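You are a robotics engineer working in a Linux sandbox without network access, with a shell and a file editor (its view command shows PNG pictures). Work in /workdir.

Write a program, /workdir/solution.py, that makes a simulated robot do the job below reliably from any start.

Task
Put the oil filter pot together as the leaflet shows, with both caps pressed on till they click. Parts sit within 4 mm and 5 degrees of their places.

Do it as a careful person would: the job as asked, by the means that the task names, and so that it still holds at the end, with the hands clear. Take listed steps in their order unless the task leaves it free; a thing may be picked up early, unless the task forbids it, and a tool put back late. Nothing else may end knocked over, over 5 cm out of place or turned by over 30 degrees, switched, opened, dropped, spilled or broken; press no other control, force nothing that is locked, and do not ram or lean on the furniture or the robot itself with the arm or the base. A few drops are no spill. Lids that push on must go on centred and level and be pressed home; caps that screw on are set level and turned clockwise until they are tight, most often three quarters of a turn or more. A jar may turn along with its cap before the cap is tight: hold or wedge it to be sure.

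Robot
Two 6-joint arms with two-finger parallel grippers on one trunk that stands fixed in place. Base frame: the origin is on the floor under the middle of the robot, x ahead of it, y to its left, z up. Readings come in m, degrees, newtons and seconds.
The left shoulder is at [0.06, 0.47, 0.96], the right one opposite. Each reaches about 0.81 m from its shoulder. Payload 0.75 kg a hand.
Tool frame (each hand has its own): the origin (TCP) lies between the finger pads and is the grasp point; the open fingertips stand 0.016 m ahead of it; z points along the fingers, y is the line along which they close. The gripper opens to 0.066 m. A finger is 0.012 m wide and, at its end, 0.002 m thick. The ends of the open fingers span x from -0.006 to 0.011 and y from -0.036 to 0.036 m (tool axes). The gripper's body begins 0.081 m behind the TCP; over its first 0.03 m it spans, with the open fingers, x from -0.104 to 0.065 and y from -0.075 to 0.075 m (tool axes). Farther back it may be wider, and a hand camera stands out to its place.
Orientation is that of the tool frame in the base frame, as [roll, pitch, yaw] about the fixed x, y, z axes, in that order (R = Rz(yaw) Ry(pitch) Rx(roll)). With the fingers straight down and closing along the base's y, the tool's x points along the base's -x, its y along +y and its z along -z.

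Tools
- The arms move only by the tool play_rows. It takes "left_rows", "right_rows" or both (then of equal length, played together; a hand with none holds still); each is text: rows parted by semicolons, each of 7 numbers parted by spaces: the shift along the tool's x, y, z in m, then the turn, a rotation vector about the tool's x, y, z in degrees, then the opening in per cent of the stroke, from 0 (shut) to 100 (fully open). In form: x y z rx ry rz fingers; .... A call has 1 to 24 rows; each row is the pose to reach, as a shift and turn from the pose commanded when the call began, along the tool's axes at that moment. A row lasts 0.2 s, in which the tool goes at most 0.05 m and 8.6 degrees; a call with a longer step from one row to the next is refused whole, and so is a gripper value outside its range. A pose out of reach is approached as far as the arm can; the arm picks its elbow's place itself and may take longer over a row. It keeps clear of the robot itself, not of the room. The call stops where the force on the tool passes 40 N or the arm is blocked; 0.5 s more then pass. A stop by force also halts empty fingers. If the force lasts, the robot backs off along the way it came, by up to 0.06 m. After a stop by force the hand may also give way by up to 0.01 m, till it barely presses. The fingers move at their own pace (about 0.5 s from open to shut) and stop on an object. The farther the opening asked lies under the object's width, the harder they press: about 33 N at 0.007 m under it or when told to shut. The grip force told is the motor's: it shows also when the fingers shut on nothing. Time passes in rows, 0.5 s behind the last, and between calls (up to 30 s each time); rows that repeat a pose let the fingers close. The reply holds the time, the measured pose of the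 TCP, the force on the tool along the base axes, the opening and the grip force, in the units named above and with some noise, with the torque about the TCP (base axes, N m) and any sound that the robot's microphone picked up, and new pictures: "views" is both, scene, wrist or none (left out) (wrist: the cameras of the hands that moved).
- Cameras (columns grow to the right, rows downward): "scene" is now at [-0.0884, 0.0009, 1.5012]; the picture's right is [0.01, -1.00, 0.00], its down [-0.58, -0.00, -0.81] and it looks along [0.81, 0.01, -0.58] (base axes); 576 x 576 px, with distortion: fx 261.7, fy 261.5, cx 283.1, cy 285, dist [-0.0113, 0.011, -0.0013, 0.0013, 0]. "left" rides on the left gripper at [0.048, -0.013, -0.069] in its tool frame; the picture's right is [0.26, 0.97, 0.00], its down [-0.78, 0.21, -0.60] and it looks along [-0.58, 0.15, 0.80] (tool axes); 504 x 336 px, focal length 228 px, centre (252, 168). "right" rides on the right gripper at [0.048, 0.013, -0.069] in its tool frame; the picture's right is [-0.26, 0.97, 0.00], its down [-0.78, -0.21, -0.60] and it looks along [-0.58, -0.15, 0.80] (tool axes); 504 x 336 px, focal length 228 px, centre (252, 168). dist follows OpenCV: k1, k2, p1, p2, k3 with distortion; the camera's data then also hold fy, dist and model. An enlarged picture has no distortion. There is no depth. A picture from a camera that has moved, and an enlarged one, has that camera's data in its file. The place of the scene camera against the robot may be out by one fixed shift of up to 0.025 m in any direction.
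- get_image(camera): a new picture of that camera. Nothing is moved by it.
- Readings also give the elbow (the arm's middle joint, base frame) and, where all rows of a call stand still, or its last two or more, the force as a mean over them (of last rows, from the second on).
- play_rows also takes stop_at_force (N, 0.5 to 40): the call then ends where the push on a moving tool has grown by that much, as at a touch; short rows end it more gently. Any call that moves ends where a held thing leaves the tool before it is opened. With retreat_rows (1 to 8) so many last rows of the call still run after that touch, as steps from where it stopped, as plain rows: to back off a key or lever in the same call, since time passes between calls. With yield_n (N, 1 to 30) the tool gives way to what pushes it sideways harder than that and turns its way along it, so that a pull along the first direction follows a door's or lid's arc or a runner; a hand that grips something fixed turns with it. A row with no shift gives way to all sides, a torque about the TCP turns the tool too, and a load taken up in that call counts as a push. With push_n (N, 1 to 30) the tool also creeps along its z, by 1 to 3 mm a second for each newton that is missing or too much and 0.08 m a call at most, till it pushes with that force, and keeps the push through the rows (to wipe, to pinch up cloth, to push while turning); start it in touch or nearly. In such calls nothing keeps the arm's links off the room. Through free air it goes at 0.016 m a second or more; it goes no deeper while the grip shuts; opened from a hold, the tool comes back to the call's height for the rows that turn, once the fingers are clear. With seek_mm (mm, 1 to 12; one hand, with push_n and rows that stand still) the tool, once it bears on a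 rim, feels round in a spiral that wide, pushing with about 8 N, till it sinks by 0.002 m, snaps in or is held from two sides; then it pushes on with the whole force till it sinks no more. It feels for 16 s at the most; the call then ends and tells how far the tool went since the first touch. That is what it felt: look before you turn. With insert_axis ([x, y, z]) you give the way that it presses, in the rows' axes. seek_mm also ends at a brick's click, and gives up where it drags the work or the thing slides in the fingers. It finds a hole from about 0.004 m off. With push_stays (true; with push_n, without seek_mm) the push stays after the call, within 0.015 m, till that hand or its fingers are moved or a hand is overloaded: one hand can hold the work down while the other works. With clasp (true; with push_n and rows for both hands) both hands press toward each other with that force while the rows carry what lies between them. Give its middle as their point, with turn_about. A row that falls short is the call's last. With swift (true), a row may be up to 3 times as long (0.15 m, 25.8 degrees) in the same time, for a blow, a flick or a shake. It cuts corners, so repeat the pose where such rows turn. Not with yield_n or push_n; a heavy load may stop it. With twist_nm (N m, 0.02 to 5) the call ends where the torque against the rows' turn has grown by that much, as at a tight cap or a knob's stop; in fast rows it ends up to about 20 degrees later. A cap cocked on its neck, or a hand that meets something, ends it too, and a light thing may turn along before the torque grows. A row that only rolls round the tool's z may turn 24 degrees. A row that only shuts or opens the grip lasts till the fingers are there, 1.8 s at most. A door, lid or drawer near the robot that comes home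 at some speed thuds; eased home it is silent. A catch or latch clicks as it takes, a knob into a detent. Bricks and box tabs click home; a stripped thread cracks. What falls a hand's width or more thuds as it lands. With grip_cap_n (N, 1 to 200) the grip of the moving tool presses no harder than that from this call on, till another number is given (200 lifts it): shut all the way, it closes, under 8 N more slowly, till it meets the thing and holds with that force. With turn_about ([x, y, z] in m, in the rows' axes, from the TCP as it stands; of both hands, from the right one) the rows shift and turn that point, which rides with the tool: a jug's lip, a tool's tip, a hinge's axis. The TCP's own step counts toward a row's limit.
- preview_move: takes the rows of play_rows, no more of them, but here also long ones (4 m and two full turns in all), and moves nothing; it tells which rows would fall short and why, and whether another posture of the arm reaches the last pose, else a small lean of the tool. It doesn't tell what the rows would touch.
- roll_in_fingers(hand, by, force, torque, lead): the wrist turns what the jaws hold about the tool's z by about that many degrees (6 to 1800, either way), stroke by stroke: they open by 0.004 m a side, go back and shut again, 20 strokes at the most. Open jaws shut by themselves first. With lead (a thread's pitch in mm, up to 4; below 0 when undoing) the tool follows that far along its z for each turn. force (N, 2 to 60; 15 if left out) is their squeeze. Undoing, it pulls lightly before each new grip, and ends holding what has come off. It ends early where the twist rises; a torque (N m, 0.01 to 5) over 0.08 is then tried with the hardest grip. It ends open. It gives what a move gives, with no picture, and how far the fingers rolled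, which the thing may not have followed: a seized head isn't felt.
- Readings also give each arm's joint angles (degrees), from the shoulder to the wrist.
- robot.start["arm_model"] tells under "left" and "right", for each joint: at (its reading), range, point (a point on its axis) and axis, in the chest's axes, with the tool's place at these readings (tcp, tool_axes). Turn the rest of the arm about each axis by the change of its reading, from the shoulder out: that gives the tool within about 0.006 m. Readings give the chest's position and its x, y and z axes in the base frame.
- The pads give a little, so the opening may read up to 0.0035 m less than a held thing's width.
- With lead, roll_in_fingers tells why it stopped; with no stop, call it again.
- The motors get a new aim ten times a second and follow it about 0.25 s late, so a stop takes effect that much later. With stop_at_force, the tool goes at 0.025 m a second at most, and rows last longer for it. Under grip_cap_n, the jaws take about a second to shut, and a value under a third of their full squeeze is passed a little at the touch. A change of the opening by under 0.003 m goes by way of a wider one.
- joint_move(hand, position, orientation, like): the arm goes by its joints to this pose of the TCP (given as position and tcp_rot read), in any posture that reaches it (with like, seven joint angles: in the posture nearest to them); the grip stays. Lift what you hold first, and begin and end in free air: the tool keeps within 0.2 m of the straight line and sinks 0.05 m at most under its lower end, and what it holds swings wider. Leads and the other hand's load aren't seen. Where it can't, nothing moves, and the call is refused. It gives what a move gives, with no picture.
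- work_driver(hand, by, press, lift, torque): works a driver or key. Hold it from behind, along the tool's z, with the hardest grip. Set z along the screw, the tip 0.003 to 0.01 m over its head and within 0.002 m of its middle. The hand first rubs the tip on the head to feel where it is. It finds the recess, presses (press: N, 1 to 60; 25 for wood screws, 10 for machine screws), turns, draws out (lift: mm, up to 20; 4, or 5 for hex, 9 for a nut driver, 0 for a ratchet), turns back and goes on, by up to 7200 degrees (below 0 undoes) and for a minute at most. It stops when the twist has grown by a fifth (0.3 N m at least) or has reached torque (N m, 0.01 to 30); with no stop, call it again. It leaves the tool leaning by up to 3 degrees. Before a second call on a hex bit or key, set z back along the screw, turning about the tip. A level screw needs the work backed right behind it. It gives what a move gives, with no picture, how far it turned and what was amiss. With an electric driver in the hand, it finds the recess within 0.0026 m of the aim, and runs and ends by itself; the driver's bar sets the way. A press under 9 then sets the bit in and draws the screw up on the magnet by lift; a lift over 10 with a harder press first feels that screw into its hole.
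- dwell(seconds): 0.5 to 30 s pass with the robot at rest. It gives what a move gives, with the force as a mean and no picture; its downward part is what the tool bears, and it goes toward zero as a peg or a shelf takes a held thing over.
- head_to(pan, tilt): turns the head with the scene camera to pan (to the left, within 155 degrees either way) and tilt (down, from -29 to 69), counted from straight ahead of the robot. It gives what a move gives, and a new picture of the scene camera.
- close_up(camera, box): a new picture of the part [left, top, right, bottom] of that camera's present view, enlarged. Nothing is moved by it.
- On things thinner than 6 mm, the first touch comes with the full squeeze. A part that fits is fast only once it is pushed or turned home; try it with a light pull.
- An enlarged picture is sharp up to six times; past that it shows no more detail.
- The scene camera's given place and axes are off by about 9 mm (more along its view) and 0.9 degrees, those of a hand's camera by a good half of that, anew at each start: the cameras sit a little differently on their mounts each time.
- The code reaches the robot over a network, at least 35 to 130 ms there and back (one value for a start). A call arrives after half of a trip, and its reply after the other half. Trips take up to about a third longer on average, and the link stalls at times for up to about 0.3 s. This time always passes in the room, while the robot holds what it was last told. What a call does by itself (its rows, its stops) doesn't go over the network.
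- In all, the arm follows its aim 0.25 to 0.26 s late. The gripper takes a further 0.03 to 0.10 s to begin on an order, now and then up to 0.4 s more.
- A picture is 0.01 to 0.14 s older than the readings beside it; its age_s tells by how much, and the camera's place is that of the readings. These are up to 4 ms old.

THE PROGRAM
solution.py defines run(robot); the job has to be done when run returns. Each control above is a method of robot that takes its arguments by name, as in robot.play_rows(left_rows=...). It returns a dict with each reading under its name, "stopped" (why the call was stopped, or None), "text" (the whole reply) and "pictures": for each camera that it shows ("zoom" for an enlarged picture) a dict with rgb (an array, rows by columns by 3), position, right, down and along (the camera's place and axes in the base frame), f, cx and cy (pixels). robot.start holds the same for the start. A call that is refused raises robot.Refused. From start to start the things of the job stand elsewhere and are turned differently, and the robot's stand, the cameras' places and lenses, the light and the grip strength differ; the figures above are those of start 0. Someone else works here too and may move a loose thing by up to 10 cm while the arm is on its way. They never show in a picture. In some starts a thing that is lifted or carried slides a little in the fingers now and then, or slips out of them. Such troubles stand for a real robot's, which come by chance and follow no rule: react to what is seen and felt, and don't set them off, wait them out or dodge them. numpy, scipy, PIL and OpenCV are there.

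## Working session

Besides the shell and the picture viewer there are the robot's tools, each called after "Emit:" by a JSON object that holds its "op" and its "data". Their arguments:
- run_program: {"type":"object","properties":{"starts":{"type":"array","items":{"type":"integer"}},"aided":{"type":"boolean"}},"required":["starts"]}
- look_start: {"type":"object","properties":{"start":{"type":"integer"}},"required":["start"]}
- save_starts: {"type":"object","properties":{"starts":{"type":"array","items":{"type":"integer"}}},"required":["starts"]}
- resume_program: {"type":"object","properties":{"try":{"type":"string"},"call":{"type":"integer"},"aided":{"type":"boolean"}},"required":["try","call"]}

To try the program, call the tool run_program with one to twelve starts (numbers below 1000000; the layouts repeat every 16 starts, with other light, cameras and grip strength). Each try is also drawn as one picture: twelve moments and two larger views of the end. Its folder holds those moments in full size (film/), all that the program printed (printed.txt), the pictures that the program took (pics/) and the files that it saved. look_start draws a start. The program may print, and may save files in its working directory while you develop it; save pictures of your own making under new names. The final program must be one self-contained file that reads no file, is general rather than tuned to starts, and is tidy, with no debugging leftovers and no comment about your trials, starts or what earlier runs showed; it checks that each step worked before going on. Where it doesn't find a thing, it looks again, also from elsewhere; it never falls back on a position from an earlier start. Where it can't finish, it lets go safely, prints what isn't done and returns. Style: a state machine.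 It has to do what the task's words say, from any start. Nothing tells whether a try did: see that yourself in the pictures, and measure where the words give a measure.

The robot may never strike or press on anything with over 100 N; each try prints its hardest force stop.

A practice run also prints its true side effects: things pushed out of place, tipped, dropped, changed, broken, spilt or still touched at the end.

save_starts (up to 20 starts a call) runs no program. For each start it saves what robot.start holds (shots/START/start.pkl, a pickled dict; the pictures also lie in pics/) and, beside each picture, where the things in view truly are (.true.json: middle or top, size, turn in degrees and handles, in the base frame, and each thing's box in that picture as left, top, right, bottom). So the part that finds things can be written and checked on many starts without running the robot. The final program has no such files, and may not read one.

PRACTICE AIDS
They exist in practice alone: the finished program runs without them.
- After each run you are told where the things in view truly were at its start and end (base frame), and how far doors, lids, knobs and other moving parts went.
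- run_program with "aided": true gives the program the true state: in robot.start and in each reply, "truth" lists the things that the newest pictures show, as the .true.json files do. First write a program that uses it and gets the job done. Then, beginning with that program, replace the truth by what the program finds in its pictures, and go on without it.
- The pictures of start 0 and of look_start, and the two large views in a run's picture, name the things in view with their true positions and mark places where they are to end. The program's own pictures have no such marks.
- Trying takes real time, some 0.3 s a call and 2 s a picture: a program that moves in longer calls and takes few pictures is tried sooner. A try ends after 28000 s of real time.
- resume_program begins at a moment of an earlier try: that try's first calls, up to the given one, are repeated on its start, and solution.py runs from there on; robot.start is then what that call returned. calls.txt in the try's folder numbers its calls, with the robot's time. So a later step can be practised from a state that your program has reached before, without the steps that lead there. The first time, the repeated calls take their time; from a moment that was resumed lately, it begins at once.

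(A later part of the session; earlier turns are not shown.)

```bash
cd /workdir && cat src/45_hand.py src/50_finding.py src/40_arm.py
```

```text
class Hand(Arm):
    """An arm with its camera and gripper."""

    FOCAL, PICTURE = 227.5, np.array([504, 336])

    @property
    def bodies(self):
        pose = self.pose
        elbow = self.elbow(pose)
        return [(hand_shape(round(self.gap / MM)), pose),
                (FOREARM_SHAPE, frame(elbow, turn_onto(UP, unit(self.wrist(pose) - elbow))))]

    def lens(self, gap=STROKE):
        """What the camera takes in between the fingers, in the tool frame."""
        lens = Lens(self.FOCAL, self.PICTURE / 2, self.PICTURE, self.mount)
        for piece in finger_pieces(gap):
            lens.hide(piece)
        return lens

    def look(self, points=None, margin=12):
        """A picture, enlarged to these points if there are any."""
        half = self.PICTURE / 2
        if points is not None:
            pixels = np.clip(self.lens().project(apply(inverse(self.pose), points)), 0, self.PICTURE)
            half = half * np.clip(((np.ptp(pixels, axis=0) / 2 + margin) / half).max(), 1 / 6, 1)
        if half[1] > 0.45 * self.PICTURE[1]:
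            return self.view_of(self.link.call('get_image', camera=self.side)['pictures'][self.side])
        half = np.ceil(half[1] / 2) * np.array([3, 2])
        middle = np.rint(np.clip((pixels.min(0) + pixels.max(0)) / 2, half, self.PICTURE - half))
        return self.close_up([int(n) for n in (*(middle - half), *(middle + half))])

    def close_up(self, box):
        return self.view_of(self.link.call('close_up', camera=self.side, box=box)['pictures']['zoom'])

    def view_of(self, picture):
        joints = self.solve(camera_pose(picture) @ inverse(self.given_mount))
        view = View(picture, self.true_pose(joints) @ self.mount, self, joints)
        for piece in finger_pieces(self.gap):
            view.hide(apply(view.tool, piece))
        return view

    def find_fingers(self, view, known):
        """Place the camera on the hand by where it sees the open fingertips. Tells whether it saw them."""
        points, tangents = finger_outline(STROKE)
        view.pose, view.hidden[:] = self.mount, 0
        start = np.eye(4)
        if not known:
            shifts = lattice(span(0.021, 0.0015), span(0.015, 0.0015), span(0.027, 0.0015))
            start = frame(shifts[view.edge_scores(points, tangents, shifts, 2).argmax()])

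        def outline(pose):
            shown = view.shows(view.project(apply(pose, points)))
            return points[shown], tangents[shown], shown.mean()

        fit = fit_outline(view, outline, start, np.eye(4), [0.01] * 6, [5, 4, 3, 2, 2])
        if fit.support > 0.6:
            self.mount = inverse(fit.pose) @ self.mount
        return fit.support > 0.6


# ---------------------------------------------------------------- finding things in pictures

BOARD_HALF = np.array([0.1, 0.47])
WORK_AREA = np.array([(0.22, -0.56), (0.74, 0.72)])
SIGHT = 0.5
# A circle on each part, as radius and height in mm, that shows its colour.
PAINT = {'pot': (66.2, 90), 'bowl': (63.5, 72.5), 'strainer': (61.5, 17), 'lid': (61.5, 11), 'support disc': (21.5, 9.5),
         'felt ring': (18, 10.5), 'cartridge': (17, 18.5), 'clamp cap': (10, 14.5), 'spout cap': (6, 18.5)}


class Board:
    """The board, with the middle of its top as the origin."""

    @staticmethod
    def beside(points):
        return (np.abs(points[:, :2]) - BOARD_HALF).max(1)

    @classmethod
    def blocks(cls, points, eye, slack):
        """Which points beside the board its edge hides from an eye."""
        at_top = points + (eye - points) * points[:, 2:] / (points[:, 2:] - eye[2])
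        return (points[:, 2] < 0) & (cls.beside(points) > 0) & (cls.beside(at_top) < slack)


def unhidden(view, points, others):
    """Which points show in the view, given the (shape, pose) of the things that may stand before them."""
    free = view.shows(view.project(points))
    for shape, pose in others:
        back = inverse(pose)
        free[free] = ~shape.blocks(apply(back, points[free]), apply(back, view.eye), 1.5 * MM)
    return free


def visible_outline(view, shape, others=()):
    def outline(pose):
        points, tangents = shape.edges(apply(inverse(pose), view.eye), 4 * view.pixel_size(pose[:3, 3]))
        free = unhidden(view, apply(pose, points), others)
        return points[free], tangents[free], free.mean() if len(free) else 0.0
    return outline


def settle_on_edges(view, shape, start, expected, spread, others=(), reach=4):
    reaches = [r for r in (14, 10, 7, 5, 4, 3) if r <= reach] + [2, 2]
    return fit_outline(view, visible_outline(view, shape, others), start, expected, spread, reaches)


def refine(view, shape, expected, error, tilt, others):
    """Fit a body that lies within some error (m) and tilt (degrees) of where it is expected."""
    view = view.coarse(expected[:3, 3], shape.ripple)
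    points, tangents, _ = visible_outline(view, shape, others)(expected)
    if len(points) < 12:
        return Fit(expected)
    points, tangents = apply(expected, points), tangents @ expected[:3, :3].T
    middle = points.mean(0)
    pixel, axes = view.pixel_size(middle), turn_onto(UP, unit(middle - view.eye))
    slack = int(np.clip(round(error / pixel / 12), 1, 3))
    deep = 2 * slack * pixel * np.linalg.norm(middle - view.eye) / shape.radius
    across = span(error, 1.5 * slack * pixel)
    shifts = lattice(across, across, span(error, deep)) @ axes.T
    scores = view.edge_scores(points, tangents, shifts, slack) - 0.08 * (shifts ** 2).sum(1) / error ** 2
    fits = [settle_on_edges(view, shape, shifted(expected, shifts[i]), expected, [error] * 3 + [tilt, tilt, 1], others,
                            2 * slack + 3) for i in peaks(shifts @ axes[:, :2], scores, 2, 5 * slack * pixel)]
    return max(fits, key=lambda fit: fit.support)


def pose_vector(pose):
    """Place and tilt of a turned body."""
    return np.r_[pose[:3, 3], np.degrees([-pose[1, 2], pose[0, 2]])]


def combine(expected, spreads, sightings):
    """The poses of some bodies in one arm's frame that agree best with the sightings of both hands' cameras.

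    sightings holds (index of the body, its radius, the eye, the fit, whether that eye is the other arm's).
    """
    count, centre = len(expected), expected[0][:3, 3]
    information = np.diag(1 / np.r_[np.ravel(spreads), [0.008] * 3, [0.8] * 2] ** 2)
    pull = np.zeros(len(information))
    for index, radius, eye, fit, foreign in sightings:
        ray, lever = fit.pose[:3, 3] - eye, fit.pose[:3, 3] - centre
        noise = fit.covariance[:5, :5] + np.diag(np.array([0.25 * MM] * 3 + [0.3] * 2) ** 2)
        noise[:3, :3] += np.outer(ray, ray) * (0.2 * MM / radius) ** 2
        design = np.zeros((5, len(pull)))
        design[:, 5 * index:5 * index + 5] = np.eye(5)
        if foreign:
            design[:, -5:] = np.eye(5)
            design[:3, -2:] = np.radians(np.cross(np.eye(3)[:2], lever)).T
        weight = design.T @ np.linalg.inv(noise)
        information += weight @ design
        pull += weight @ (pose_vector(fit.pose) - pose_vector(expected[index]))
    steps = np.linalg.solve(information, pull).reshape(-1, 5)[:count]
    return [frame(pose[:3, 3] + step[:3], turn([*step[3:], 0]) @ pose[:3, :3]) for pose, step in zip(expected, steps)]


def paint_of(view, name, pose, others=()):
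    """Median colour of a part's face, and how speckled it is; None where it doesn't show."""
    local, eye = circle(*np.array(PAINT[name]) * MM, 72), apply(inverse(pose), view.eye)
    faces = unit(local * [1, 1, 0]) if name == 'pot' else UP
    points = apply(pose, local[~SHAPES[name].blocks(local, eye, -0.4 * MM) & ((unit(eye - local) * faces).sum(1) > 0.2)])
    colours = view.colours(points[unhidden(view, points, others)])
    if len(colours) < 8:
        return None
    light = colours.sum(1)
    return np.median(colours, 0) + 1, np.percentile(np.abs(light[2:] - light[:-2]), 80) / (np.percentile(light, 80) + 30)


def sweep(view, shape, feet, rotation, slack):
    """Score a shape's outline at each of these places. Gives the places that are in sight, and their scores.

    The edges that run across the outline's length are scored apart, so that a straight line doesn't pass for it.
    """
    tops = feet + rotation[:, 2] * shape.height
    feet = feet[view.frames(view.project(tops), -10) & (np.linalg.norm(tops - view.eye, axis=1) < SIGHT)]
    tiles = np.floor(feet[:, :2] / 0.07) @ [1000, 1]
    scores = np.zeros(len(feet))
    for tile in np.unique(tiles):
        middle = feet[tiles == tile].mean(0)
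        points, tangents = shape.edges(rotation.T @ (view.eye - middle), 3 * view.pixel_size(middle))
        keep = np.linspace(0, len(points) - 1, min(len(points), 56)).astype(int)
        points, tangents = points[keep] @ rotation.T, tangents[keep] @ rotation.T
        normals = view.normals(points + middle, tangents)[1]
        order = np.argsort(np.abs(normals @ np.linalg.eigh(normals.T @ normals)[1][:, 1]))
        across, along = (view.edge_scores(points[group], tangents[group], feet[tiles == tile], slack)
                         for group in np.split(order, [len(order) // 3]))
        scores[tiles == tile] = (across + along + 2 * np.minimum(across, along)) / 4
    return feet, scores


def likeliest(view, shape, ways, slack, count, apart):
    """The poses at which a shape's outline fits best, of some ways to lie that are given as (rotation, feet)."""
    poses, scores = [], []
    for rotation, feet in ways:
        feet, score = sweep(view, shape, feet, rotation, slack)
        best = peaks(feet, score, 5, shape.radius / 2)
        poses += [frame(feet[i], rotation) for i in best]
        scores += list(score[best])
    return [poses[i] for i in peaks(np.reshape(poses, (-1, 4, 4))[:, :3, 3], np.array(scores), count, apart)]


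def work_area(step, heights):
    return lattice(*[np.arange(low, high, step) for low, high in WORK_AREA.T], heights)


def is_red(colour):
    return colour[0] > 0.9 * (colour[1] + colour[2]) + 15


def rough_sightings(view, name):
    """Where a large part may stand in a view whose camera pose isn't calibrated yet."""
    shape = BODIES[name]
    feet, scores = sweep(view, shape, work_area(0.006, BOARD_Z + span(0.036, 0.012)), np.eye(3), 2)
    found = []
    for i in peaks(feet[:, :2], scores, 4, 0.02):
        if scores[i] < 0.2:
            break
        fit = settle_on_edges(view, shape, frame(feet[i]), frame(feet[i]), [0.02] * 3 + [6, 6, 1], reach=7)
        paint = paint_of(view, name, fit.pose) if fit.support > 0.55 and fit.seen > 0.5 else None
        if paint and is_red(paint[0]) == (name in ('pot', 'lid')) and abs(fit.pose[2, 3] - BOARD_Z) < 0.04 \
                and angle_between(fit.pose[:3, 2], UP) < 11:
            found.append(Sighting(view, name, fit))
    return found


class Sighting:
    """A part as one picture shows it. It keeps its place before the camera when the arm is calibrated anew."""

    def __init__(self, view, name, fit):
        self.view, self.name, self.fit = view, name, fit
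        self.before_camera = inverse(view.pose) @ fit.pose
        self.score = fit.score

    @property
    def pose(self):
        return self.view.pose @ self.before_camera


def calibrate(hands, stands):
    """Find the errors of the joint readings by which each part stands level on the board in all of its sightings.

    stands holds a list of sightings for each part. Gives the parts' places.
    """
    arm_noise = np.diag(np.array([1.5 * MM] * 3 + [0.5] * 2) ** 2)
    whiten = {s: np.linalg.cholesky(np.linalg.inv(s.fit.covariance[:5, :5] + arm_noise)).T for g in stands for s in g}
    spread = np.tile([2.5] * 6 + [4 * MM] * 3, len(hands))

    def misfits(x):
        errors = dict(zip(hands, (x[:len(spread)] * spread).reshape(-1, 9)))
        rows = [x[:len(spread)]]
        for group, place in zip(stands, x[len(spread):].reshape(-1, 2)):
            for s in group:
                hand = s.view.hand
                pose = hand.true_pose(s.view.joints, errors[hand]) @ hand.mount @ s.before_camera
                off = whiten[s] @ (pose_vector(pose) - (*place, BOARD_Z, 0, 0))
                rows.append(off / (1 + off @ off / 12) ** 0.25)
        return np.concatenate(rows)

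    start = np.r_[np.concatenate([hand.errors for hand in hands]) / spread,
                  np.ravel([group[0].pose[:2, 3] for group in stands])]
    x = least_squares(misfits, start, x_scale='jac', max_nfev=15).x
    for hand, errors in zip(hands, (x[:len(spread)] * spread).reshape(-1, 9)):
        hand.errors = errors
    return [np.array([*place, BOARD_Z]) for place in x[len(spread):].reshape(-1, 2)]


# ---------------------------------------------------------------- the arms

UPPER_ARM, FOREARM, WRIST_TO_TCP, CRANK = 0.3059, 0.3, 0.1997, 11.31
STROKE = 0.066
DEAD_BAND = np.array([0.08, 0.65, 0.25, 0.05, 0.12, 0.05])
JOINT_LIMITS = np.array([(-172, -100, CRANK + 20, -172, 5, -172), (172, 68, 170, 172, 124, 172)])


def tool_rotation(azimuth, lean):
    """Fingers down, leaning toward the azimuth, with the camera on the opposite side."""
    return about_z(azimuth) @ about_y(180 - lean)


class Trouble(Exception):
    """The job can't go on."""


class Dropped(Exception):
    """A hand has lost what it held."""


class Link:
    """The robot with its latest readings, the sounds that it has heard, and the gap of each hand that holds a thing."""

    def __init__(self, robot):
        self.robot, self.readings = robot, robot.start
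        self.sounds, self.holds = [], {}

    def call(self, control, **arguments):
        try:
            reply = getattr(self.robot, control)(**arguments)
        except self.robot.Refused as refusal:
            raise Trouble(f'the robot refused a call: {refusal}') from refusal
        self.sounds += str(reply.get('heard', '')).split(', ')
        return reply

    def play(self, **arguments):
        self.readings = self.call('play_rows', **arguments)
        if any(self.readings[f'{side}_finger_gap'] < gap / 2 for side, gap in self.holds.items()):
            self.holds.clear()
            raise Dropped
        return self.readings['stopped']

    @property
    def clicked(self):
        """Whether a cap has clicked on, and has not popped off since."""
        return [sound for sound in ['pop', *self.sounds] if sound in ('snap', 'click', 'pop')][-1] != 'pop'


class Arm:
    """One arm. Poses are true ones: the errors of the joint readings and of the camera's mount are allowed for."""

    def __init__(self, link, side):
        self.link, self.side = link, side
        self.sign = -1 if side == 'left' else 1
        self.shoulder = np.array([0.06, -0.47 * self.sign, 0.96])
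        self.given_mount = inverse(self.reading) @ camera_pose(link.readings['pictures'][side])
        self.mount = self.given_mount
        self.errors = np.zeros(9)
        self.slack = np.zeros(6)
        self.opening = STROKE

    # -- kinematics

    def forward(self, joints):
        """The tool's pose at these joint angles."""
        waist = about_z(self.sign * joints[0])
        elbow = self.shoulder + waist @ about_y(joints[1] + CRANK)[:, 2] * UPPER_ARM
        forearm = waist @ about_y(joints[1] + joints[2])
        tool = forearm @ about_z(self.sign * joints[3]) @ about_y(joints[4]) @ about_z(self.sign * joints[5])
        return frame(elbow + forearm[:, 2] * FOREARM + tool[:, 2] * WRIST_TO_TCP, tool)

    def solve(self, poses):
        """Joint angles for tool poses; out of reach, the elbow comes out straight."""
        x, y, z = np.moveaxis(self.wrist(poses) - self.shoulder, -1, 0)
        length = np.minimum(np.sqrt(x * x + y * y + z * z), UPPER_ARM + FOREARM - 1e-6)
        waist, line = np.arctan2(y, x), np.arctan2(np.hypot(x, y), z)
        upper, fore = (np.arccos(np.clip((a * a + length ** 2 - b * b) / (2 * a * length), -1, 1))
                       for a, b in ((UPPER_ARM, FOREARM), (FOREARM, UPPER_ARM)))
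        ahead, side, up = np.moveaxis(poses[..., :3, :3], (-2, -1), (0, 1))
        ahead, side = np.cos(waist) * ahead + np.sin(waist) * side, np.cos(waist) * side - np.sin(waist) * ahead
        c, s = np.cos(line + fore), np.sin(line + fore)
        across, along = c * ahead - s * up, s * ahead + c * up
        angles = np.stack([self.sign * waist, line - upper, upper + fore, self.sign * np.arctan2(side[2], across[2]),
                           np.arccos(np.clip(along[2], -1, 1)), self.sign * np.arctan2(along[1], -along[0])], -1)
        return np.degrees(angles) + [0, -CRANK, CRANK, 0, 0, 0]

    @staticmethod
    def wrist(poses):
        return poses[..., :3, 3] - WRIST_TO_TCP * poses[..., :3, 2]

    def elbow(self, poses):
        waist, shoulder = np.radians(self.solve(poses)[..., :2] * [self.sign, 1] + [0, CRANK]).T
        upper = np.stack([np.sin(shoulder) * np.cos(waist), np.sin(shoulder) * np.sin(waist), np.cos(shoulder)], -1)
        return self.shoulder + UPPER_ARM * upper

    def true_pose(self, joints, errors=None):
        errors = self.errors if errors is None else errors
        return shifted(self.forward(joints + errors[:6]), errors[6:])

    def joints_for(self, poses):
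        """The joint readings at which the tool truly has these poses."""
        return self.solve(shifted(poses, -self.errors[6:])) - self.errors[:6]

    def leeway(self, poses):
        """How many degrees the joints stay inside their limits at these poses; none with the wrist over the shoulder."""
        joints = self.joints_for(poses)
        stretch = joints[..., 2] + min(self.errors[2], 0) - JOINT_LIMITS[0, 2]
        out = np.linalg.norm((self.wrist(poses) - self.shoulder)[..., :2], axis=-1)
        return np.minimum.reduce([(joints - JOINT_LIMITS[0]).min(-1), (JOINT_LIMITS[1] - joints).min(-1), stretch,
                                  (out - 0.08) * 300])

    # -- readings

    @property
    def reading(self):
        angles = np.delete(self.link.readings[f'{self.side}_joint angles'], 2)
        return frame(self.link.readings[f'{self.side}_position'], self.forward(angles)[:3, :3])

    @property
    def joints(self):
        return self.solve(self.reading)

    @property
    def pose(self):
        return self.true_pose(self.joints)

    @property
    def gap(self):
        return self.link.readings[f'{self.side}_finger_gap']

    @property
    def holding(self):
        return self.side in self.link.holds

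    # -- motion. Friction holds a joint still while its command crosses a dead band. slack tells at which side of
    # -- that band each command stands, so that a command that turns round is led across it at once.

    def play(self, steps, **options):
        """Play these poses, given from the commanded one, as rows. Tells why the call was stopped, if it was."""
        rows = [' '.join(f'{n:.5f}' for n in (*step[:3, 3], *turn_vector(step[:3, :3]), 100 * self.opening / STROKE))
                for step in steps]
        return self.link.play(**{f'{self.side}_rows': '; '.join(rows)}, **options)

    def track(self, way, **options):
        """Lead the joints through these readings, one row each."""
        last = self.joints
        commanded = self.forward(last + DEAD_BAND * self.slack)
        for first in range(0, len(way), 24):
            base, steps = inverse(commanded), []
            for joints in way[first:first + 24]:
                moves = np.abs(joints - last) > 0.1
                self.slack, last = np.where(moves, np.sign(joints - last), self.slack), np.where(moves, joints, last)
                commanded = self.forward(joints + DEAD_BAND * self.slack)
                steps.append(base @ commanded)
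            if self.play(steps, **options):
                break
        return self.link.readings['stopped']

    def swing(self, corners):
        """Move the joints evenly from one set of readings to the next."""
        rows, shares = [], np.linspace(0, 1, 40)
        for a, b in zip([self.joints, *corners], corners):
            way = [self.forward(a + share * (b - a)) for share in shares]
            time = np.cumsum([0] + [max(d / 0.033, angle / 6) + 1e-6 for d, angle in map(separation, way, way[1:])])
            rows += [a + share * (b - a) for share in np.interp(np.linspace(0, time[-1], int(time[-1]) + 3), time, shares)]
        return self.track(rows[1:] + rows[-1:])

    def slide(self, goal, speed=0.06, **options):
        """Move the tool along a straight line."""
        start = self.pose
        distance, angle = separation(start, goal)
        count = int(np.ceil(max(distance / (0.2 * speed), angle / 4, 2)))
        rows = [self.joints_for(blend(start, goal, (k + 1) / count)) for k in range(count)]
        return self.track(rows + rows[-1:], **options)

    def settle(self, goal, within=1.0 * MM, tries=8):
        """Move the tool to a pose near by, and correct it till it is there."""
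        for _ in range(tries):
            off = self.pose[:3, 3] - goal[:3, 3]
            if (np.linalg.norm(off * [1, 1, 0.3]) < within and separation(self.pose, goal)[1] < 1.2) or self.slide(goal):
                break

    def nudge(self, point, shift):
        """Shift a point that rides with the tool sideways by the wrist's joints alone, which stick the least."""
        joints, on_tool, steps = self.joints, apply(inverse(self.pose), point), np.eye(6)[3:5]
        effect = np.array([apply(self.true_pose(joints + step), on_tool) - point for step in steps])[:, :2]
        change = np.linalg.solve(effect @ effect.T + (0.7 * MM) ** 2 * np.eye(2), effect @ shift[:2]) @ steps
        return self.track([joints + change / 2] + [joints + change] * 2)

    def push(self, direction, force, seconds):
        """Press in a direction with some force."""
        axis = [float(n) for n in direction @ self.pose[:3, :3]]
        return self.play([np.eye(4)] * int(seconds / 0.2), push_n=force, insert_axis=axis)

    def open(self, opening=STROKE):
        self.link.holds.pop(self.side, None)
        self.opening = opening
        self.play([np.eye(4)])

    def grip(self, width):
        """Shut the fingers. Tells whether they hold something of about this width."""
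        self.opening = 0
        self.play([np.eye(4)])
        if max(width - 5 * MM, width / 4) < self.gap < width + 4 * MM:
            self.link.holds[self.side] = self.gap
        return self.holding
```

```bash
cd /workdir && cat dev/devrun.py dev/mk.sh dev/final.sh dev/gist.sh; cat start0/pics/000_scene.true.json 2>/dev/null | head -c 1500; ls start0/pics shots/0 2>/dev/null
```

```text
# ---- development wrapper (not part of the final program)
import pickle as _pickle, base64 as _b64, time as _time, traceback as _tb
np.set_printoptions(suppress=True, linewidth=200, legacy='1.25')
def tilt_of(pose): return angle_between(pose[:3, 2], UP)
class Recorder:
    def __init__(s, robot):
        s._r = robot; s.start = robot.start; s.Refused = robot.Refused; s.log = []; s.truth = {}; s.tag = None; s.notes = []; s.snaps = []; s.sketches = []
        s._note('start', {}, robot.start)
    def _note(s, name, kw, r):
        r = dict(r); r['pictures'] = {c: {**{k: v for k, v in p.items() if k != 'rgb'}, 'png': cv2.imencode('.png', p['rgb'])[1]} for c, p in (r.get('pictures') or {}).items()}
        s.log.append(dict(name=name, kw=kw, r=r, tag=s.tag))
        if r.get('heard'): note('HEARD', r['heard'])
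        for k in r:
            if 'reach' in k: note('REACH', k, r[k])
    def __getattr__(s, name):
        def call(**kw):
            r = getattr(s._r, name)(**kw); s._note(name, kw, r); return r
        return call
    def save(s):
        _pickle.dump(s.log, open('log.pkl', 'wb')); _pickle.dump(s.snaps, open('snaps.pkl', 'wb')); _pickle.dump(s.sketches, open('sketches.pkl', 'wb'))
        open('notes.txt', 'w').write('\n'.join(s.notes) + '\n')
_rec = None
_first = 0
def note(*a):
    if _rec: _rec.notes.append('%d ' % (len(_rec.log) - 1 + _first) + ' '.join(map(str, a)))
def sketch(view, name, fit, others):
    p = visible_outline(view, BODIES[name], others)(fit.pose)[0]
    _rec.sketches.append((len(_rec.log) - 1, name, view.project(apply(fit.pose, p)), fit.pose, view.pose))
def _freeze(x):
    if isinstance(x, Hand): return ('hand', x.side)
    if isinstance(x, Plan): return ('plan', {k: _freeze(v) for k, v in vars(x).items()})
    if isinstance(x, list): return [_freeze(v) for v in x]
    if isinstance(x, Fit): return ('fit', vars(x))
    if isinstance(x, tuple): return ('tuple', [_freeze(v) for v in x])
    if isinstance(x, Counter): return ('counter', {(str(k[0]), k[1]): v for k, v in x.items()})
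    if isinstance(x, Exception): return str(x)
    return x
def _thaw(x, job):
    if isinstance(x, list): return [_thaw(v, job) for v in x]
    if isinstance(x, tuple) and x and isinstance(x[0], str):
        if x[0] == 'fit': return Fit(**x[1])
        if x[0] == 'tuple': return tuple(_thaw(v, job) for v in x[1])
        if x[0] == 'hand': return next(h for h in job.hands if h.side == x[1])
        if x[0] == 'plan': return Plan(**{k: _thaw(v, job) for k, v in x[1].items()})
        if x[0] == 'counter': return Counter({(State[k[0][6:]] if k[0].startswith('State.') else k[0], k[1]): v for k, v in x[1].items()})
    return x
def _snap(job):
    return _pickle.dumps(dict(job={k: _freeze(v) for k, v in vars(job).items() if k not in ('hands', 'scene', 'link')},
        scene={k: v for k, v in vars(job.scene).items() if k not in ('hands', 'surveyed')}, link=dict(sounds=job.link.sounds, holds=job.link.holds),
        hands=[{k: v for k, v in vars(h).items() if k != 'link'} for h in job.hands]))
def _restore(robot, blob):
    d = _pickle.loads(blob); start = robot.start
    robot.start = {**start, 'pictures': {s: dict(position=[0, 0, 0], right=[1, 0, 0], down=[0, 1, 0], along=[0, 0, 1]) for s in ('left', 'right')}}
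    job = Job(robot)
    for h, v in zip(job.hands, d['hands']): vars(h).update(v)
    vars(job.scene).update(d['scene']); vars(job.link).update(d['link']); vars(job).update({k: _thaw(v, job) for k, v in d['job'].items()})
    return job
def run(robot):
    global _rec, _first
    _rec = Recorder(robot); t0 = _time.time()
    try:
        if 'RESUME' in globals():
            _first, state, blob, readings = _pickle.loads(_b64.b64decode(RESUME)); state = State[state]
            if 'left_position' not in _rec.start: _rec.start = {**readings, **_rec.start}
            job = _restore(_rec, blob)
        else: job, state = Job(_rec), State.CALIBRATE
        while state is not State.DONE:
            _rec.tag = state.name; _rec.snaps.append((len(_rec.log) - 1 + _first, state.name, _snap(job), {k: v for k, v in job.link.readings.items() if k != 'pictures'}))
            note('==', state.name, '%.0fs cpu %.0f' % (_time.time() - t0, _time.process_time()))
            if 'STOP' in globals() and STOP(job, state): break
            state = job.step(state)
        note('END', job.trouble)
    except Exception:
        note(_tb.format_exc()); raise
    finally: _rec.save()
#!/bin/bash
# usage: mk.sh [-r RUN CALL [STATE]] [extra.py ...]
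cd /workdir; : > /tmp/resume.py
if [ "$1" = "-r" ]; then python3 - "$2" "$3" > /tmp/resume.py <<'P'
import sys,glob,pickle,base64
S=pickle.load(open(glob.glob(f'/workdir/runs/{sys.argv[1]}*')[0]+'/snaps.pkl','rb'))
c,_,st=sys.argv[2].partition(':')
s=[s for s in S if s[0]==int(c) and (not st or s[1]==st)][0]; print('RESUME = %r'%base64.b64encode(pickle.dumps(s))); print('resume',s[:2],file=sys.stderr)
P
shift 3; fi
cat src/*.py "$@" /tmp/resume.py dev/devrun.py > solution.py; python3 -c "import ast;ast.parse(open('solution.py').read())"
#!/bin/bash
# the final program: src without the notes and sketches
cd /workdir; out=${1:-solution.py}
cat src/*.py | grep -vE '^\s*(note|sketch)\(' > $out
python3 -c "import ast,sys;ast.parse(open('$out').read())" && ! grep -nE '\b(note|sketch)\(' $out; wc -l $out
#!/bin/bash
# gist.sh RUN...: plans, failed checks and other events
for r in "$@"; do for d in /workdir/runs/$r*; do echo "## $(basename $d)"; cut -c1-130 $d/notes.txt | grep "PLAN\|SITS\|closely.*False$\|search\|HEARD\|short\|DROP\|REACH\|down.*False$\|votes.* 0\.[0-4]" | grep -v "SITS [a-z ]* True\|HEARD snap" | sed 's/ lean /\//; s/\[.*//; s/PLAN //; s/ True / /; s/ False \([0-9]\)/ RELAY \1/; s/ left / L /; s/ right / R /' | tr '\n' ';'; echo; done; done
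shots/0:
pics
start.pkl

start0/pics:
000_left.json
000_left.png
000_right.json
000_right.png
000_scene.json
000_scene.png
```

```bash
cd /workdir && cat src/60_routes.py src/70_plans.py
```

```text
# ---------------------------------------------------------------- keeping clear, and choosing where to look from

# Boxes in the board's frame: the counter and the board, both a little low so that fingertips may come near them,
# then the room kept for the low and the tall things behind the board and for the leaflet beside it.
ROOM = np.array([[(-0.14, 1), (-2, 2), (-1, COUNTER_Z - BOARD_Z - 0.004)],
                 [(-0.1, 0.1), (-0.47, 0.47), (-1, -0.004)],
                 [(0.175, 1), (-2, 2), (-1, 0.015)],
                 [(0.27, 1), (-2, 2), (-1, 0.35)],
                 [(-0.1, 0.13), (-1, -0.505), (-1, 0.26)]])


def clearance(scene, hand, tools, gap, bodies, load=None):
    """How far a hand, its forearm and its load stay from the room and from the bodies, at each of the tool poses."""
    shape = hand_shape(round(gap / MM))
    skin = np.vstack([shape.skin] + ([apply(load.in_hand, SHAPES[load.name].skin)] if load else []))
    padding = np.r_[shape.padding, np.zeros(len(skin) - len(shape.skin)), np.full(6, 0.035)]
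    tools = np.asarray(tools)
    points = np.hstack([apply_each(tools, skin), np.linspace(hand.elbow(tools), hand.wrist(tools), 6, axis=1)])
    x, y, z = points = np.ascontiguousarray(points.reshape(-1, 3).T, np.float32)
    bounds, local = list(zip(points.min(1), points.max(1))), into(scene.board, points.T)
    distance = reduce(np.minimum, [box_distance(local, box) for box in ROOM])
    for body, pose in bodies:
        middle, reach = apply(pose, body.middle), float(body.ball + FAR)
        if box_distance(middle, bounds) < reach:
            x0, y0, z0 = middle.tolist()
            near = np.flatnonzero((x - x0) ** 2 + (y - y0) ** 2 + (z - z0) ** 2 < reach ** 2)
            margin = 0.012 if isinstance(body, HandShape) else 0.0
            distance[near] = np.minimum(distance[near], body.distance(into(pose, points.take(near, 1).T)) - margin)
    return np.minimum((distance.reshape(len(tools), -1) - padding).min(1), FAR)


def lifted(hand, pose, height):
    """The joints for a pose so much higher, drawn in toward the shoulder and leaning out as far as the reach demands."""
    pose = raised(pose, height)
    inward = unit((hand.shoulder - pose[:3, 3]) * [1, 1, 0])
    poses = np.array([frame(pose[:3, 3] + pull * inward, turn(np.cross(UP, inward) * lean) @ pose[:3, :3])
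                      for pull in sorted(span(0.2, 0.01), key=abs) for lean in (0, np.clip(600 * pull, 0, 15))])
    poses = poses[hand.leeway(poses) > 1]
    return hand.joints_for(poses[0]) if len(poses) else None


def sidestep(scene, hand, pose, gap, bodies, load):
    """A pose itself if there is room to rise from it, else the one beside it that has the most."""
    shifts = np.vstack([np.zeros(3), circle(0.02, 0, 12), circle(0.04, 0, 12)])
    shifts = shifts[(hand.leeway(np.array([shifted(pose, shift) for shift in shifts])) > 1) | ~shifts.any(1)]
    steps = [(0.5, 0)] + [(1, height) for height in np.arange(0, 0.14, 0.015)]
    tools = [shifted(pose, share * shift + UP * height) for shift in shifts for share, height in steps]
    rooms = clearance(scene, hand, tools, gap, bodies, load).reshape(len(shifts), -1)
    merits = np.minimum(rooms.min(1), 0.012) + np.minimum(rooms[:, :2].min(1), 0.008) - 0.1 * np.linalg.norm(shifts, axis=1)
    return shifted(pose, shifts[merits.argmax()])


def route(scene, hand, ends, gap, bodies, load):
    """The lowest way between two poses that keeps clear of the bodies, as its corners' joints, and by how much it does.

    It rises from the one end, goes across and sinks to the other; if need be, with a step aside at the ends.
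    """
    heights = 0, 0.04, 0.08, 0.13, 0.19, 0.26
    at_ends = clearance(scene, hand, ends, gap, bodies, load)

    @lru_cache(maxsize=None)
    def corner(end, aside, height):
        if height:
            return lifted(hand, hand.true_pose(corner(end, aside, 0)), height)
        return hand.joints_for(sidestep(scene, hand, ends[end], gap, bodies, load) if aside else ends[end])

    @lru_cache(maxsize=None)
    def spare(first, second):
        a, b = corner(*first), corner(*second)
        if a is None or b is None:
            return -np.inf
        tools = [hand.true_pose(joints) for joints in np.linspace(a, b, int(np.abs(a - b).max() / 3) + 5)]
        from_ends = np.array([[separation(tool, end)[0] for end in ends] for tool in tools])
        rooms = clearance(scene, hand, tools, gap, bodies, load)
        wanted = np.minimum((at_ends + 0.2 * from_ends).min(1), 0.022) - 0.003
        return (rooms - wanted + 3 * np.minimum(rooms - np.minimum(wanted, 0.004), 0)).min()

    best, most = None, -np.inf
    for aside, (up, down) in product((0, 1), sorted(product(heights, heights), key=lambda pair: sum(pair) + max(pair))):
        way = list(dict.fromkeys([(0, 0, 0), (0, aside, 0), (0, aside, up), (1, aside, down), (1, aside, 0), (1, 0, 0)]))
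        least = min(map(spare, way, way[1:]))
        if least > most + 0.001:
            best, most = [corner(*place) for place in way[1:]], least
        if most >= -0.001:
            break
    return best, most


def visible_from(hand, tools, points, bodies):
    """For each tool pose, which points the hand's camera would see."""
    lens = hand.lens()
    local = np.array([apply(inverse(tool), points) for tool in tools])
    seen = lens.shows(lens.project(local)) & lens.frames(lens.project(local), 15)
    eyes = np.broadcast_to(np.array([apply(tool, lens.eye) for tool in tools])[:, None], local.shape)
    for body, pose in bodies:
        back = inverse(pose)
        seen[seen] = ~body.blocks(apply(back, np.broadcast_to(points, local.shape)[seen]), apply(back, eyes[seen]),
                                  0.5 * MM, 3 * MM)
    return seen


def viewpoint(scene, hand, points, weights, handy, taken=(), used=()):
    """The free tool pose from which a hand's camera sees these points best, near a handy one if it can be.

    taken holds bodies that aren't there yet, and used the eyes that have looked in vain.
    Gives the pose's merit, the pose, and which of the points it sees.
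    """
    target, partner = np.average(points, 0, weights), scene.partner(hand)
    ray = hand.mount[:3, :3] @ unit(np.array([0, -0.25, 1]))
    tools = np.array([frame(target - rotation @ (distance * ray + hand.mount[:3, 3]), rotation)
                      for rotation in map(tool_rotation, *lattice(range(0, 360, 15), range(-30, 51, 10)).T)
                      for distance in (0.18, 0.23, 0.28, 0.34, 0.44)] + [handy])
    tools = tools[hand.leeway(tools) > np.r_[np.full(len(tools) - 1, 4), 0]]
    if len(tools):
        tools = tools[clearance(scene, hand, tools, STROKE, [*scene.others(), *partner.bodies, *taken]) > 0.015]
    if not len(tools):
        return -np.inf, None, None
    seen = visible_from(hand, tools, points, scene.sure_others() + partner.bodies)
    rays = target - apply_each(tools, hand.mount[None, :3, 3])[:, 0]
    distances, angles = np.array([separation(tool, handy) for tool in tools]).T
    merits = seen @ weights / weights.sum() - 0.8 * np.linalg.norm(rays, axis=1) - 1.5 * (unit(rays)[:, 2] + 0.7) ** 2 \
        - 0.2 * distances - 0.0004 * angles + 0.08 * (distances == 0)
    merits -= 0.3 * sum(np.linalg.norm(target - rays - eye, axis=1) < 0.06 for eye in used)
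    best = merits.argmax()
    return merits[best], tools[best], seen[best]


# ---------------------------------------------------------------- how each part is taken and carried

@dataclass(frozen=True)
class Handling:
    """In mm: the width that is gripped and the opening for it, the heights on the part that the fingertips may have,
    the top of the gripped face, how far back the hand waits, and how far from the part's axis it grips."""
    width: float
    opening: float
    tips: tuple
    top: float
    back_off: float = 45
    offsets: tuple = (0,)


HANDLING = {
    'pot': Handling(3.3, 30, (98,), 124.5, 60, (-63.9, 63.9)),
    'bowl': Handling(12, 30, (28, 34), 46, 65),
    'support disc': Handling(54, 66, (1.2,), 9),
    'felt ring': Handling(54, 66, (1.2,), 10),
    'cartridge': Handling(53.5, 66, (3,), 18),
    'clamp cap': Handling(34, 52, (3,), 14),
    'strainer': Handling(13.4, 34, (10, 15), 30, 55),
    'lid': Handling(29.4, 50, (36,), 51),
    'spout cap': Handling(23, 43, (4,), 18),
}
TURNS = np.array([frame(rotation=about_z(angle)) for angle in range(0, 360, 10)])
# Ways of working are compared by their cost in lean, reach and room. One that costs more than this is awkward.
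AWKWARD = 9


@dataclass
class Option:
    """A hand with the tool's pose on a part, what one end of a carry costs with these, and the part's pose there."""
    cost: float
    hand: Hand
    grip: np.ndarray
    pose: np.ndarray


@dataclass
class Plan:
    """A part to be carried: by which hand, with which pose in it, from and to which pose, and whether to its seat."""
    name: str
    hand: Hand
    in_hand: np.ndarray
    start: np.ndarray
    goal: np.ndarray
    final: bool
    cost: float

    @classmethod
    def of(cls, name, pick, goal, final, cost):
        return cls(name, pick.hand, inverse(pick.grip), pick.pose, goal, final, cost)

    @property
    def part(self):
        """The part's pose while it is held."""
        return self.hand.pose @ self.in_hand

    @property
    def hold(self):
        return Option(0, self.hand, inverse(self.in_hand), self.part)

    def swivels(self):
        """Poses that the held part may have if it has turned between the fingers."""
        pinch = frame((PINCH_X, 0, TIP_Z / 2))
        return [self.hand.pose @ pinch @ frame(rotation=about_y(angle)) @ inverse(pinch) @ self.in_hand
                for angle in span(36, 12)]

    def tool_for(self, pose):
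        return pose @ inverse(self.in_hand)


def cheapest(choices):
    return min((choice for choice in choices if choice and choice.cost < np.inf), key=lambda c: c.cost, default=None)


@lru_cache(maxsize=None)
def grips(name):
    """The tool's poses in a part's frame, each to be turned about its axis, with what their lean costs."""
    handling, found = HANDLING[name], []
    for lean, tip, offset in product(range(-30, 56, 5), handling.tips, handling.offsets):
        rotation, angle = tool_rotation(0, lean), np.radians(lean)
        lead = np.clip((handling.top - tip) / 2 * np.tan(angle), -5, 5)
        on_part = np.array([0, offset, tip + (5 - abs(lead)) * abs(np.sin(angle))]) * MM
        found.append((frame(on_part - rotation @ (PINCH_X + lead * MM, 0, TIP_Z), rotation),
                      ((lean - 2) / 22) ** 2 + (tip - handling.tips[0]) / 4))
    return sorted(found, key=lambda option: option[1])


def backed_off(tools, name, share=1.0):
    return shifted(tools, unit(UP - tools[..., :3, 2]) * HANDLING[name].back_off * MM * share)


def strain(scene, hand, name, stages, bodies):
    """What each of some short ways of the tool costs in reach and in room; infinite where it can't be done.

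    stages holds the tool poses of all the ways, first at their lower ends and last at their upper ones.
    """
    leeways = np.minimum(hand.leeway(stages[0]), hand.leeway(stages[-1]))
    costs = np.where(leeways > -1, np.interp(leeways, (-1, 2, 14), (12, 2.6, 0)), np.inf)
    for index, tools in enumerate(stages):
        able = costs < np.inf
        if able.any():
            rooms = clearance(scene, hand, tools[able], HANDLING[name].opening * MM, bodies)
            cramped = np.interp(rooms / MM, (0, 3, 10 + 4 * index), (9, 1.4 - 0.25 * index, 0))
            costs[able] += np.where(rooms > 0, cramped, np.inf)
    return costs


def pick_costs(scene, hand, name, tools):
    return strain(scene, hand, name, [backed_off(tools, name, share) for share in (0, 0.45, 1)], scene.others())


def easiest_pick(scene, hand, name, grip):
    poses = scene.poses[name] @ TURNS
    costs = pick_costs(scene, hand, name, poses @ grip)
    return Option(costs.min(), hand, grip, poses[costs.argmin()])


def easiest_fit(scene, hand, name, grip):
    """The easiest way to bring a part to its seat with this grip. A ring is let go as low as the fingers have room."""
    seat, pot = SEATS[name], scene.poses['pot']
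    earlier = list(SEATS)[:list(SEATS).index(name)]
    bodies = scene.others(*earlier, name) + [(SHAPES[other], seat_pose(pot, other)) for other in earlier if other in LARGE]
    height = seat.home
    if seat.release:
        heights = np.r_[np.arange(seat.home + 3, seat.release, 3), seat.release]
        skin = apply(grip, hand_shape(round(STROKE / MM)).skin)
        rooms = [SHAPES['bowl'].distance(skin + UP * (h - SEATS['bowl'].home) * MM).min() for h in heights]
        height = next((h for h, room in zip(heights, rooms) if room > 3.5 * MM), seat.release)
    poses = seat_pose(pot, name, height) @ TURNS
    stages = [raised(poses @ grip, share * (seat.entry + HEADROOM - height) * MM) for share in (0, 0.45, 1)]
    costs = strain(scene, hand, name, stages, bodies)
    return Option(costs.min() + (height - seat.home) / 25, hand, grip, poses[costs.argmin()])


def options(easiest, scene, name):
    """The ways to pick a part, or to fit it, with their lean counted in; the easiest first."""
    found = []
    for (grip, leaning), hand in product(grips(name), scene.hands):
        found.append(easiest(scene, hand, name, grip))
        found[-1].cost += leaning
    return sorted((option for option in found if option.cost < np.inf), key=lambda option: option.cost)


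def onward(scene, name, ways, share=1.0):
    """Which of these ways is the easiest when it also has to reach the part where it lies: the sum, the way, the pick."""
    best = np.inf, None, None
    for way in ways:
        if way.cost >= best[0]:
            break
        pick = easiest_pick(scene, way.hand, name, way.grip)
        if way.cost + share * pick.cost < best[0]:
            best = way.cost + share * pick.cost, way, pick
    return best


def pot_way(scene, pose):
    """The poses through which the pot slides to this one."""
    return [blend(scene.poses['pot'], pose, share) for share in np.linspace(0, 1, 7)]


def free_spots(name, scene, pot=None):
    """The places on the board where a part would stand free, also of the pot's way to a pose, and the room round each."""
    radius = SHAPES[name].radius
    spots = apply(scene.board, lattice(span(BOARD_HALF[0] - 0.6 * radius - 0.02, 0.02), span(0.42, 0.02), [0]))
    bodies = scene.others(name) + [(SHAPES['pot'], pose) for pose in ([] if pot is None else pot_way(scene, pot))]
    skins = np.vstack([apply(pose, shape.skin) for shape, pose in bodies])
    rooms = np.linalg.norm(spots[:, None, :2] - skins[:, :2], axis=2).min(1) - radius
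    return spots[rooms > 0.012], rooms[rooms > 0.012]


def plan_direct(scene, name):
    """The easiest way to bring a part to its seat in one go."""
    best = None
    for (grip, leaning), hand in product(grips(name), scene.hands):
        if best and leaning + 1.5 > best.cost:
            break
        fit = easiest_fit(scene, hand, name, grip)
        if fit.cost < np.inf:
            pick = easiest_pick(scene, hand, name, grip)
            best = cheapest([best, Plan.of(name, pick, fit.pose, True, pick.cost + fit.cost + leaning)])
    return best


def plan_relay(scene, later, name, picks):
    """The easiest way to put a part by, on a spot from which it can go to its seat once the scene is as it is later."""
    fits, best = options(easiest_fit, later, name) if picks else [], None
    if not fits:
        return None
    spots, rooms = free_spots(name, scene, later.poses['pot'])
    reach = np.max([np.linalg.norm((spots - way.hand.shoulder)[:, :2], axis=1) for way in (picks[0], fits[0])], 0)
    distances = np.linalg.norm(spots - scene.place(name), axis=1)
    merits = np.minimum(rooms, 0.06) - 2 * np.maximum(reach - 0.52, 0) - 0.1 * distances
    for spot in (frame(spots[k]) for k in peaks(spots, merits, 8, 0.03)):
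        if best and best.cost < picks[0].cost + fits[0].cost + 1.5:
            break
        second = onward(later.supposing(name, spot), name, fits)[0]
        if second + picks[0].cost < (best.cost if best else np.inf):
            first, pick, down = onward(scene.supposing(name, spot), name, picks, 0.5)
            best = cheapest([best, pick and Plan.of(name, pick, down.pose, False, first + second)])
    return best


def plan_part(scene, name, content=AWKWARD, thorough=False):
    """The easiest way to bring a part to its seat; unless that is easy enough, to a spot from which it goes better.

    If thorough, the room along the whole way counts, not only that at its ends.
    """
    direct = plan_direct(scene, name)
    if direct and thorough:
        above = (SEATS[name].entry + HEADROOM) * MM - (direct.goal - scene.poses['pot'])[2, 3]
        ends = [raised(direct.tool_for(direct.start), 0.02), raised(direct.tool_for(direct.goal), above)]
        spare = route(scene, direct.hand, ends, HANDLING[name].width * MM, scene.others(name), direct)[1]
        direct.cost += np.interp(spare, (-0.04, -0.012), (12, 0))
    if direct and direct.cost < content:
        return direct
    relay = plan_relay(scene, scene, name, options(easiest_pick, scene, name))
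    return relay if relay and (not direct or relay.cost + 2.5 < direct.cost) else direct


def plan_held(scene, plan):
    """Where the part that a hand holds can go with the grip that it has."""
    fit = easiest_fit(scene, plan.hand, plan.name, plan.hold.grip)
    if fit.cost < np.inf:
        return Plan.of(plan.name, plan.hold, fit.pose, True, fit.cost)
    return plan_relay(scene, scene, plan.name, [plan.hold])


def plan_set_aside(scene, plan):
    """The nearest free spot for the part that a hand holds; failing that, the one that it came from."""
    spots = free_spots(plan.name, scene)[0]
    for spot in spots[np.argsort(np.linalg.norm(spots - plan.start[:3, 3], axis=1))][:40]:
        down = easiest_pick(scene.supposing(plan.name, frame(spot)), plan.hand, plan.name, plan.hold.grip)
        if down.cost < AWKWARD:
            return Plan.of(plan.name, plan.hold, down.pose, False, down.cost)
    return Plan.of(plan.name, plan.hold, plan.start, False, AWKWARD)


def waiting_pose(scene, plan):
    """The tool's pose with which a part comes over its seat. A large part is drawn in a little for the reach. The spout
    cap stands so far aside that the hand's own camera sees the spout, whose distance one camera alone can't tell."""
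    hand, seat, down = plan.hand, SEATS[plan.name], plan.tool_for(plan.goal)
    rise = (seat.entry + HEADROOM) * MM - (plan.goal - scene.poses['pot'])[2, 3]
    asides = [unit((hand.shoulder - down[:3, 3]) * [1, 1, 0]) * 0.03 * (plan.name in LARGE)]
    if seat.host == 'spout':
        asides += [*circle(0.015, 0, 8), *circle(0.03, 0, 8)]
    tools = np.array([raised(shifted(down, aside), rise + extra) for aside in asides for extra in (0.012, 0.006, 0)])
    merits = 4 * np.minimum(hand.leeway(tools), 0) - 0.004 * np.arange(len(tools))
    if seat.host == 'spout':
        lens, tip = hand.lens(hand.gap), apply(seat_pose(scene.poses['pot'], plan.name, seat.entry), circle(0.011, 0, 12))
        merits += [unhidden(lens, apply(inverse(tool), tip), [(SHAPES[plan.name], plan.in_hand)]).mean() for tool in tools]
        merits += 200 * np.minimum(clearance(scene, hand, tools, hand.gap, scene.others(plan.name), plan), 0.012)
    return tools[merits.argmax()]


# -- the pot is slid to where the arms can reach into it and get at every part

def at_its_turn(scene, name):
    """The scene as it will be when this part is next."""
    scene = scene.supposing('pot', scene.poses['pot'])
    for earlier in scene.pending[:scene.pending.index(name)]:
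        scene.fit(earlier)
    return scene


def plan_pot(scene, pose):
    """The easiest way to slide the empty pot to another pose."""
    best, later = None, scene.supposing('pot', pose)
    for (grip, leaning), hand in product(grips('pot'), scene.hands):
        if best and leaning > best.cost:
            break
        costs = sum(pick_costs(then, hand, 'pot', then.poses['pot'] @ TURNS @ grip) for then in (scene, later)) + leaning
        grip = TURNS[costs.argmin()] @ grip
        best = cheapest([best, Plan('pot', hand, inverse(grip), scene.poses['pot'], pose, False, costs.min())])
    return best


def in_the_way(scene, pose):
    """The loose parts that the pot would come too near on its way to this pose, or that it would overhang there."""
    backs = np.array([inverse(on_way) for on_way in pot_way(scene, pose)])
    rooms = {name: SHAPES['pot'].distance(apply_each(backs @ scene.poses[name], SHAPES[name].skin)).min(1)
             for name in scene.pending}
    above = {name: SHAPES['pot'].distance(apply(backs[-1] @ raised(scene.poses[name], 0.05), SHAPES[name].skin)).min()
             for name in scene.pending}
    return [name for name, room in rooms.items() if room.min() < min(0.014, room[0] - 0.002) or above[name] < 0.008]


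def pot_places(scene, boxed_in):
    """Poses for the pot on the board, in three lists with the most promising first: where one hand can fill it while
    the other looks on, where it gives room to pick a part that is now boxed in, and where one hand fills it alone."""
    pot = scene.poses['pot']
    hands = sorted(scene.hands, key=lambda hand: np.linalg.norm(hand.shoulder - scene.place('bowl')))
    along = apply(inverse(scene.board), pot[:3, 3])[1]
    spots = apply(scene.board, lattice(span(0.038, 0.038), along + span(0.25, 0.025), [0]))
    ways = {name: options(easiest_pick, scene.supposing('pot', raised(pot, 1)), name)[:2] for name in boxed_in}

    def hides(pose, name):
        away = min((scene.place(name)[:2] - hand.shoulder[:2] for hand in hands), key=np.linalg.norm)
        stretch = max(np.linalg.norm(away) - 0.55, 0)
        return np.linalg.norm(scene.place(name)[:2] - 0.4 * stretch * unit(away) - pose[:2, 3]) < 0.11 + 0.25 * stretch

    central, clearings, remote = lists = [], [], []
    for pose in (frame(spot, about_z(bearing(pot[:, 0]) + yaw)) for spot in spots for yaw in span(50, 25)):
        filling, covering = (np.linalg.norm((pose[:3, 3] - hand.shoulder)[:2]) for hand in hands)
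        (distance, angle), blocking = separation(pose, pot), in_the_way(scene, pose)
        then = scene.supposing('pot', pose)
        picks = [min([AWKWARD] + [easiest_pick(then, way.hand, name, way.grip).cost for way in ways[name]])
                 for name in boxed_in]
        effort = 4 * distance + angle / 60 + 1.5 * len(blocking) + sum(picks)
        bother = np.interp(filling, (0.54, 0.58, 0.62), (0, 1.4, 12)) + 12 * np.clip(covering - 0.63, 0, 0.08) \
            + sum(hides(pose, name) for name in SMALL)
        if min(filling, covering) < 0.6:
            (central if max(filling, covering) < 0.85 and filling < 0.6 else remote).append((effort + bother, pose))
        if min(picks, default=AWKWARD) < AWKWARD:
            clearings.append((effort, pose))
    return [[pose for _, pose in sorted(places, key=lambda place: place[0])[:40]] for places in lists]


def rehearse(scene, pose, names, picks, limit=AWKWARD):
    """What fitting the parts would cost with the pot at a pose, and the relays that must come before it goes there.

    picks holds the ways to pick each part now, or is None if the pot stays. A part that can't be fitted is put first
    in names.
    """
    total, relays, blocking = 0, [], in_the_way(scene, pose) if picks else []
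    for name in list(names):
        later = at_its_turn(scene.supposing('pot', pose), name)
        plan = None if name in blocking else plan_part(later, name)
        if picks and not (plan and plan.cost < AWKWARD):
            relay = plan_relay(scene, later, name, picks[name])
            plan = cheapest([plan, relay])
            if relay and plan is relay:
                scene, relays = scene.supposing(name, relay.goal), [*relays, relay]
        if not plan or plan.cost > (limit if plan.final else limit + 7):
            names.insert(0, names.pop(names.index(name)))
            return np.inf, []
        total += plan.cost + 2 * (not plan.final)
    return total, relays


def plan_ahead(scene, intended):
    """What has to be moved next, before the bowl goes in, so that every part can be fitted; and where the pot is to
    stand in the end. A pose that was intended for it before is kept if it will do. Gives no plan if none helps."""
    names, pot = scene.pending, scene.poses['pot']
    arrived = intended is not None and level_distance(pot, intended) < 0.02
    if rehearse(scene, pot, names, None, AWKWARD + 5 * arrived)[0] < np.inf:
        return None, intended
    picks = {name: options(easiest_pick, scene, name) for name in names}
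    boxed_in = [name for name in names if not picks[name] or picks[name][0].cost > AWKWARD]
    central, clearings, remote = pot_places(scene, boxed_in)
    for places in ([intended] * (intended is not None and not arrived), central, clearings, remote):
        courses, passing = [], places is clearings
        for pose in places:
            cost, relays = rehearse(scene, pose, in_the_way(scene, pose) if passing else names, picks)
            move = plan_pot(scene, pose) if cost < np.inf else None
            if move and (move.cost < AWKWARD or not passing):
                courses.append((cost + move.cost, [*relays, move][0], None if passing else pose))
            if len(courses) == (1 if passing else 3):
                break
        if courses:
            return min(courses, key=lambda course: course[0])[1:]
    return None, None
```

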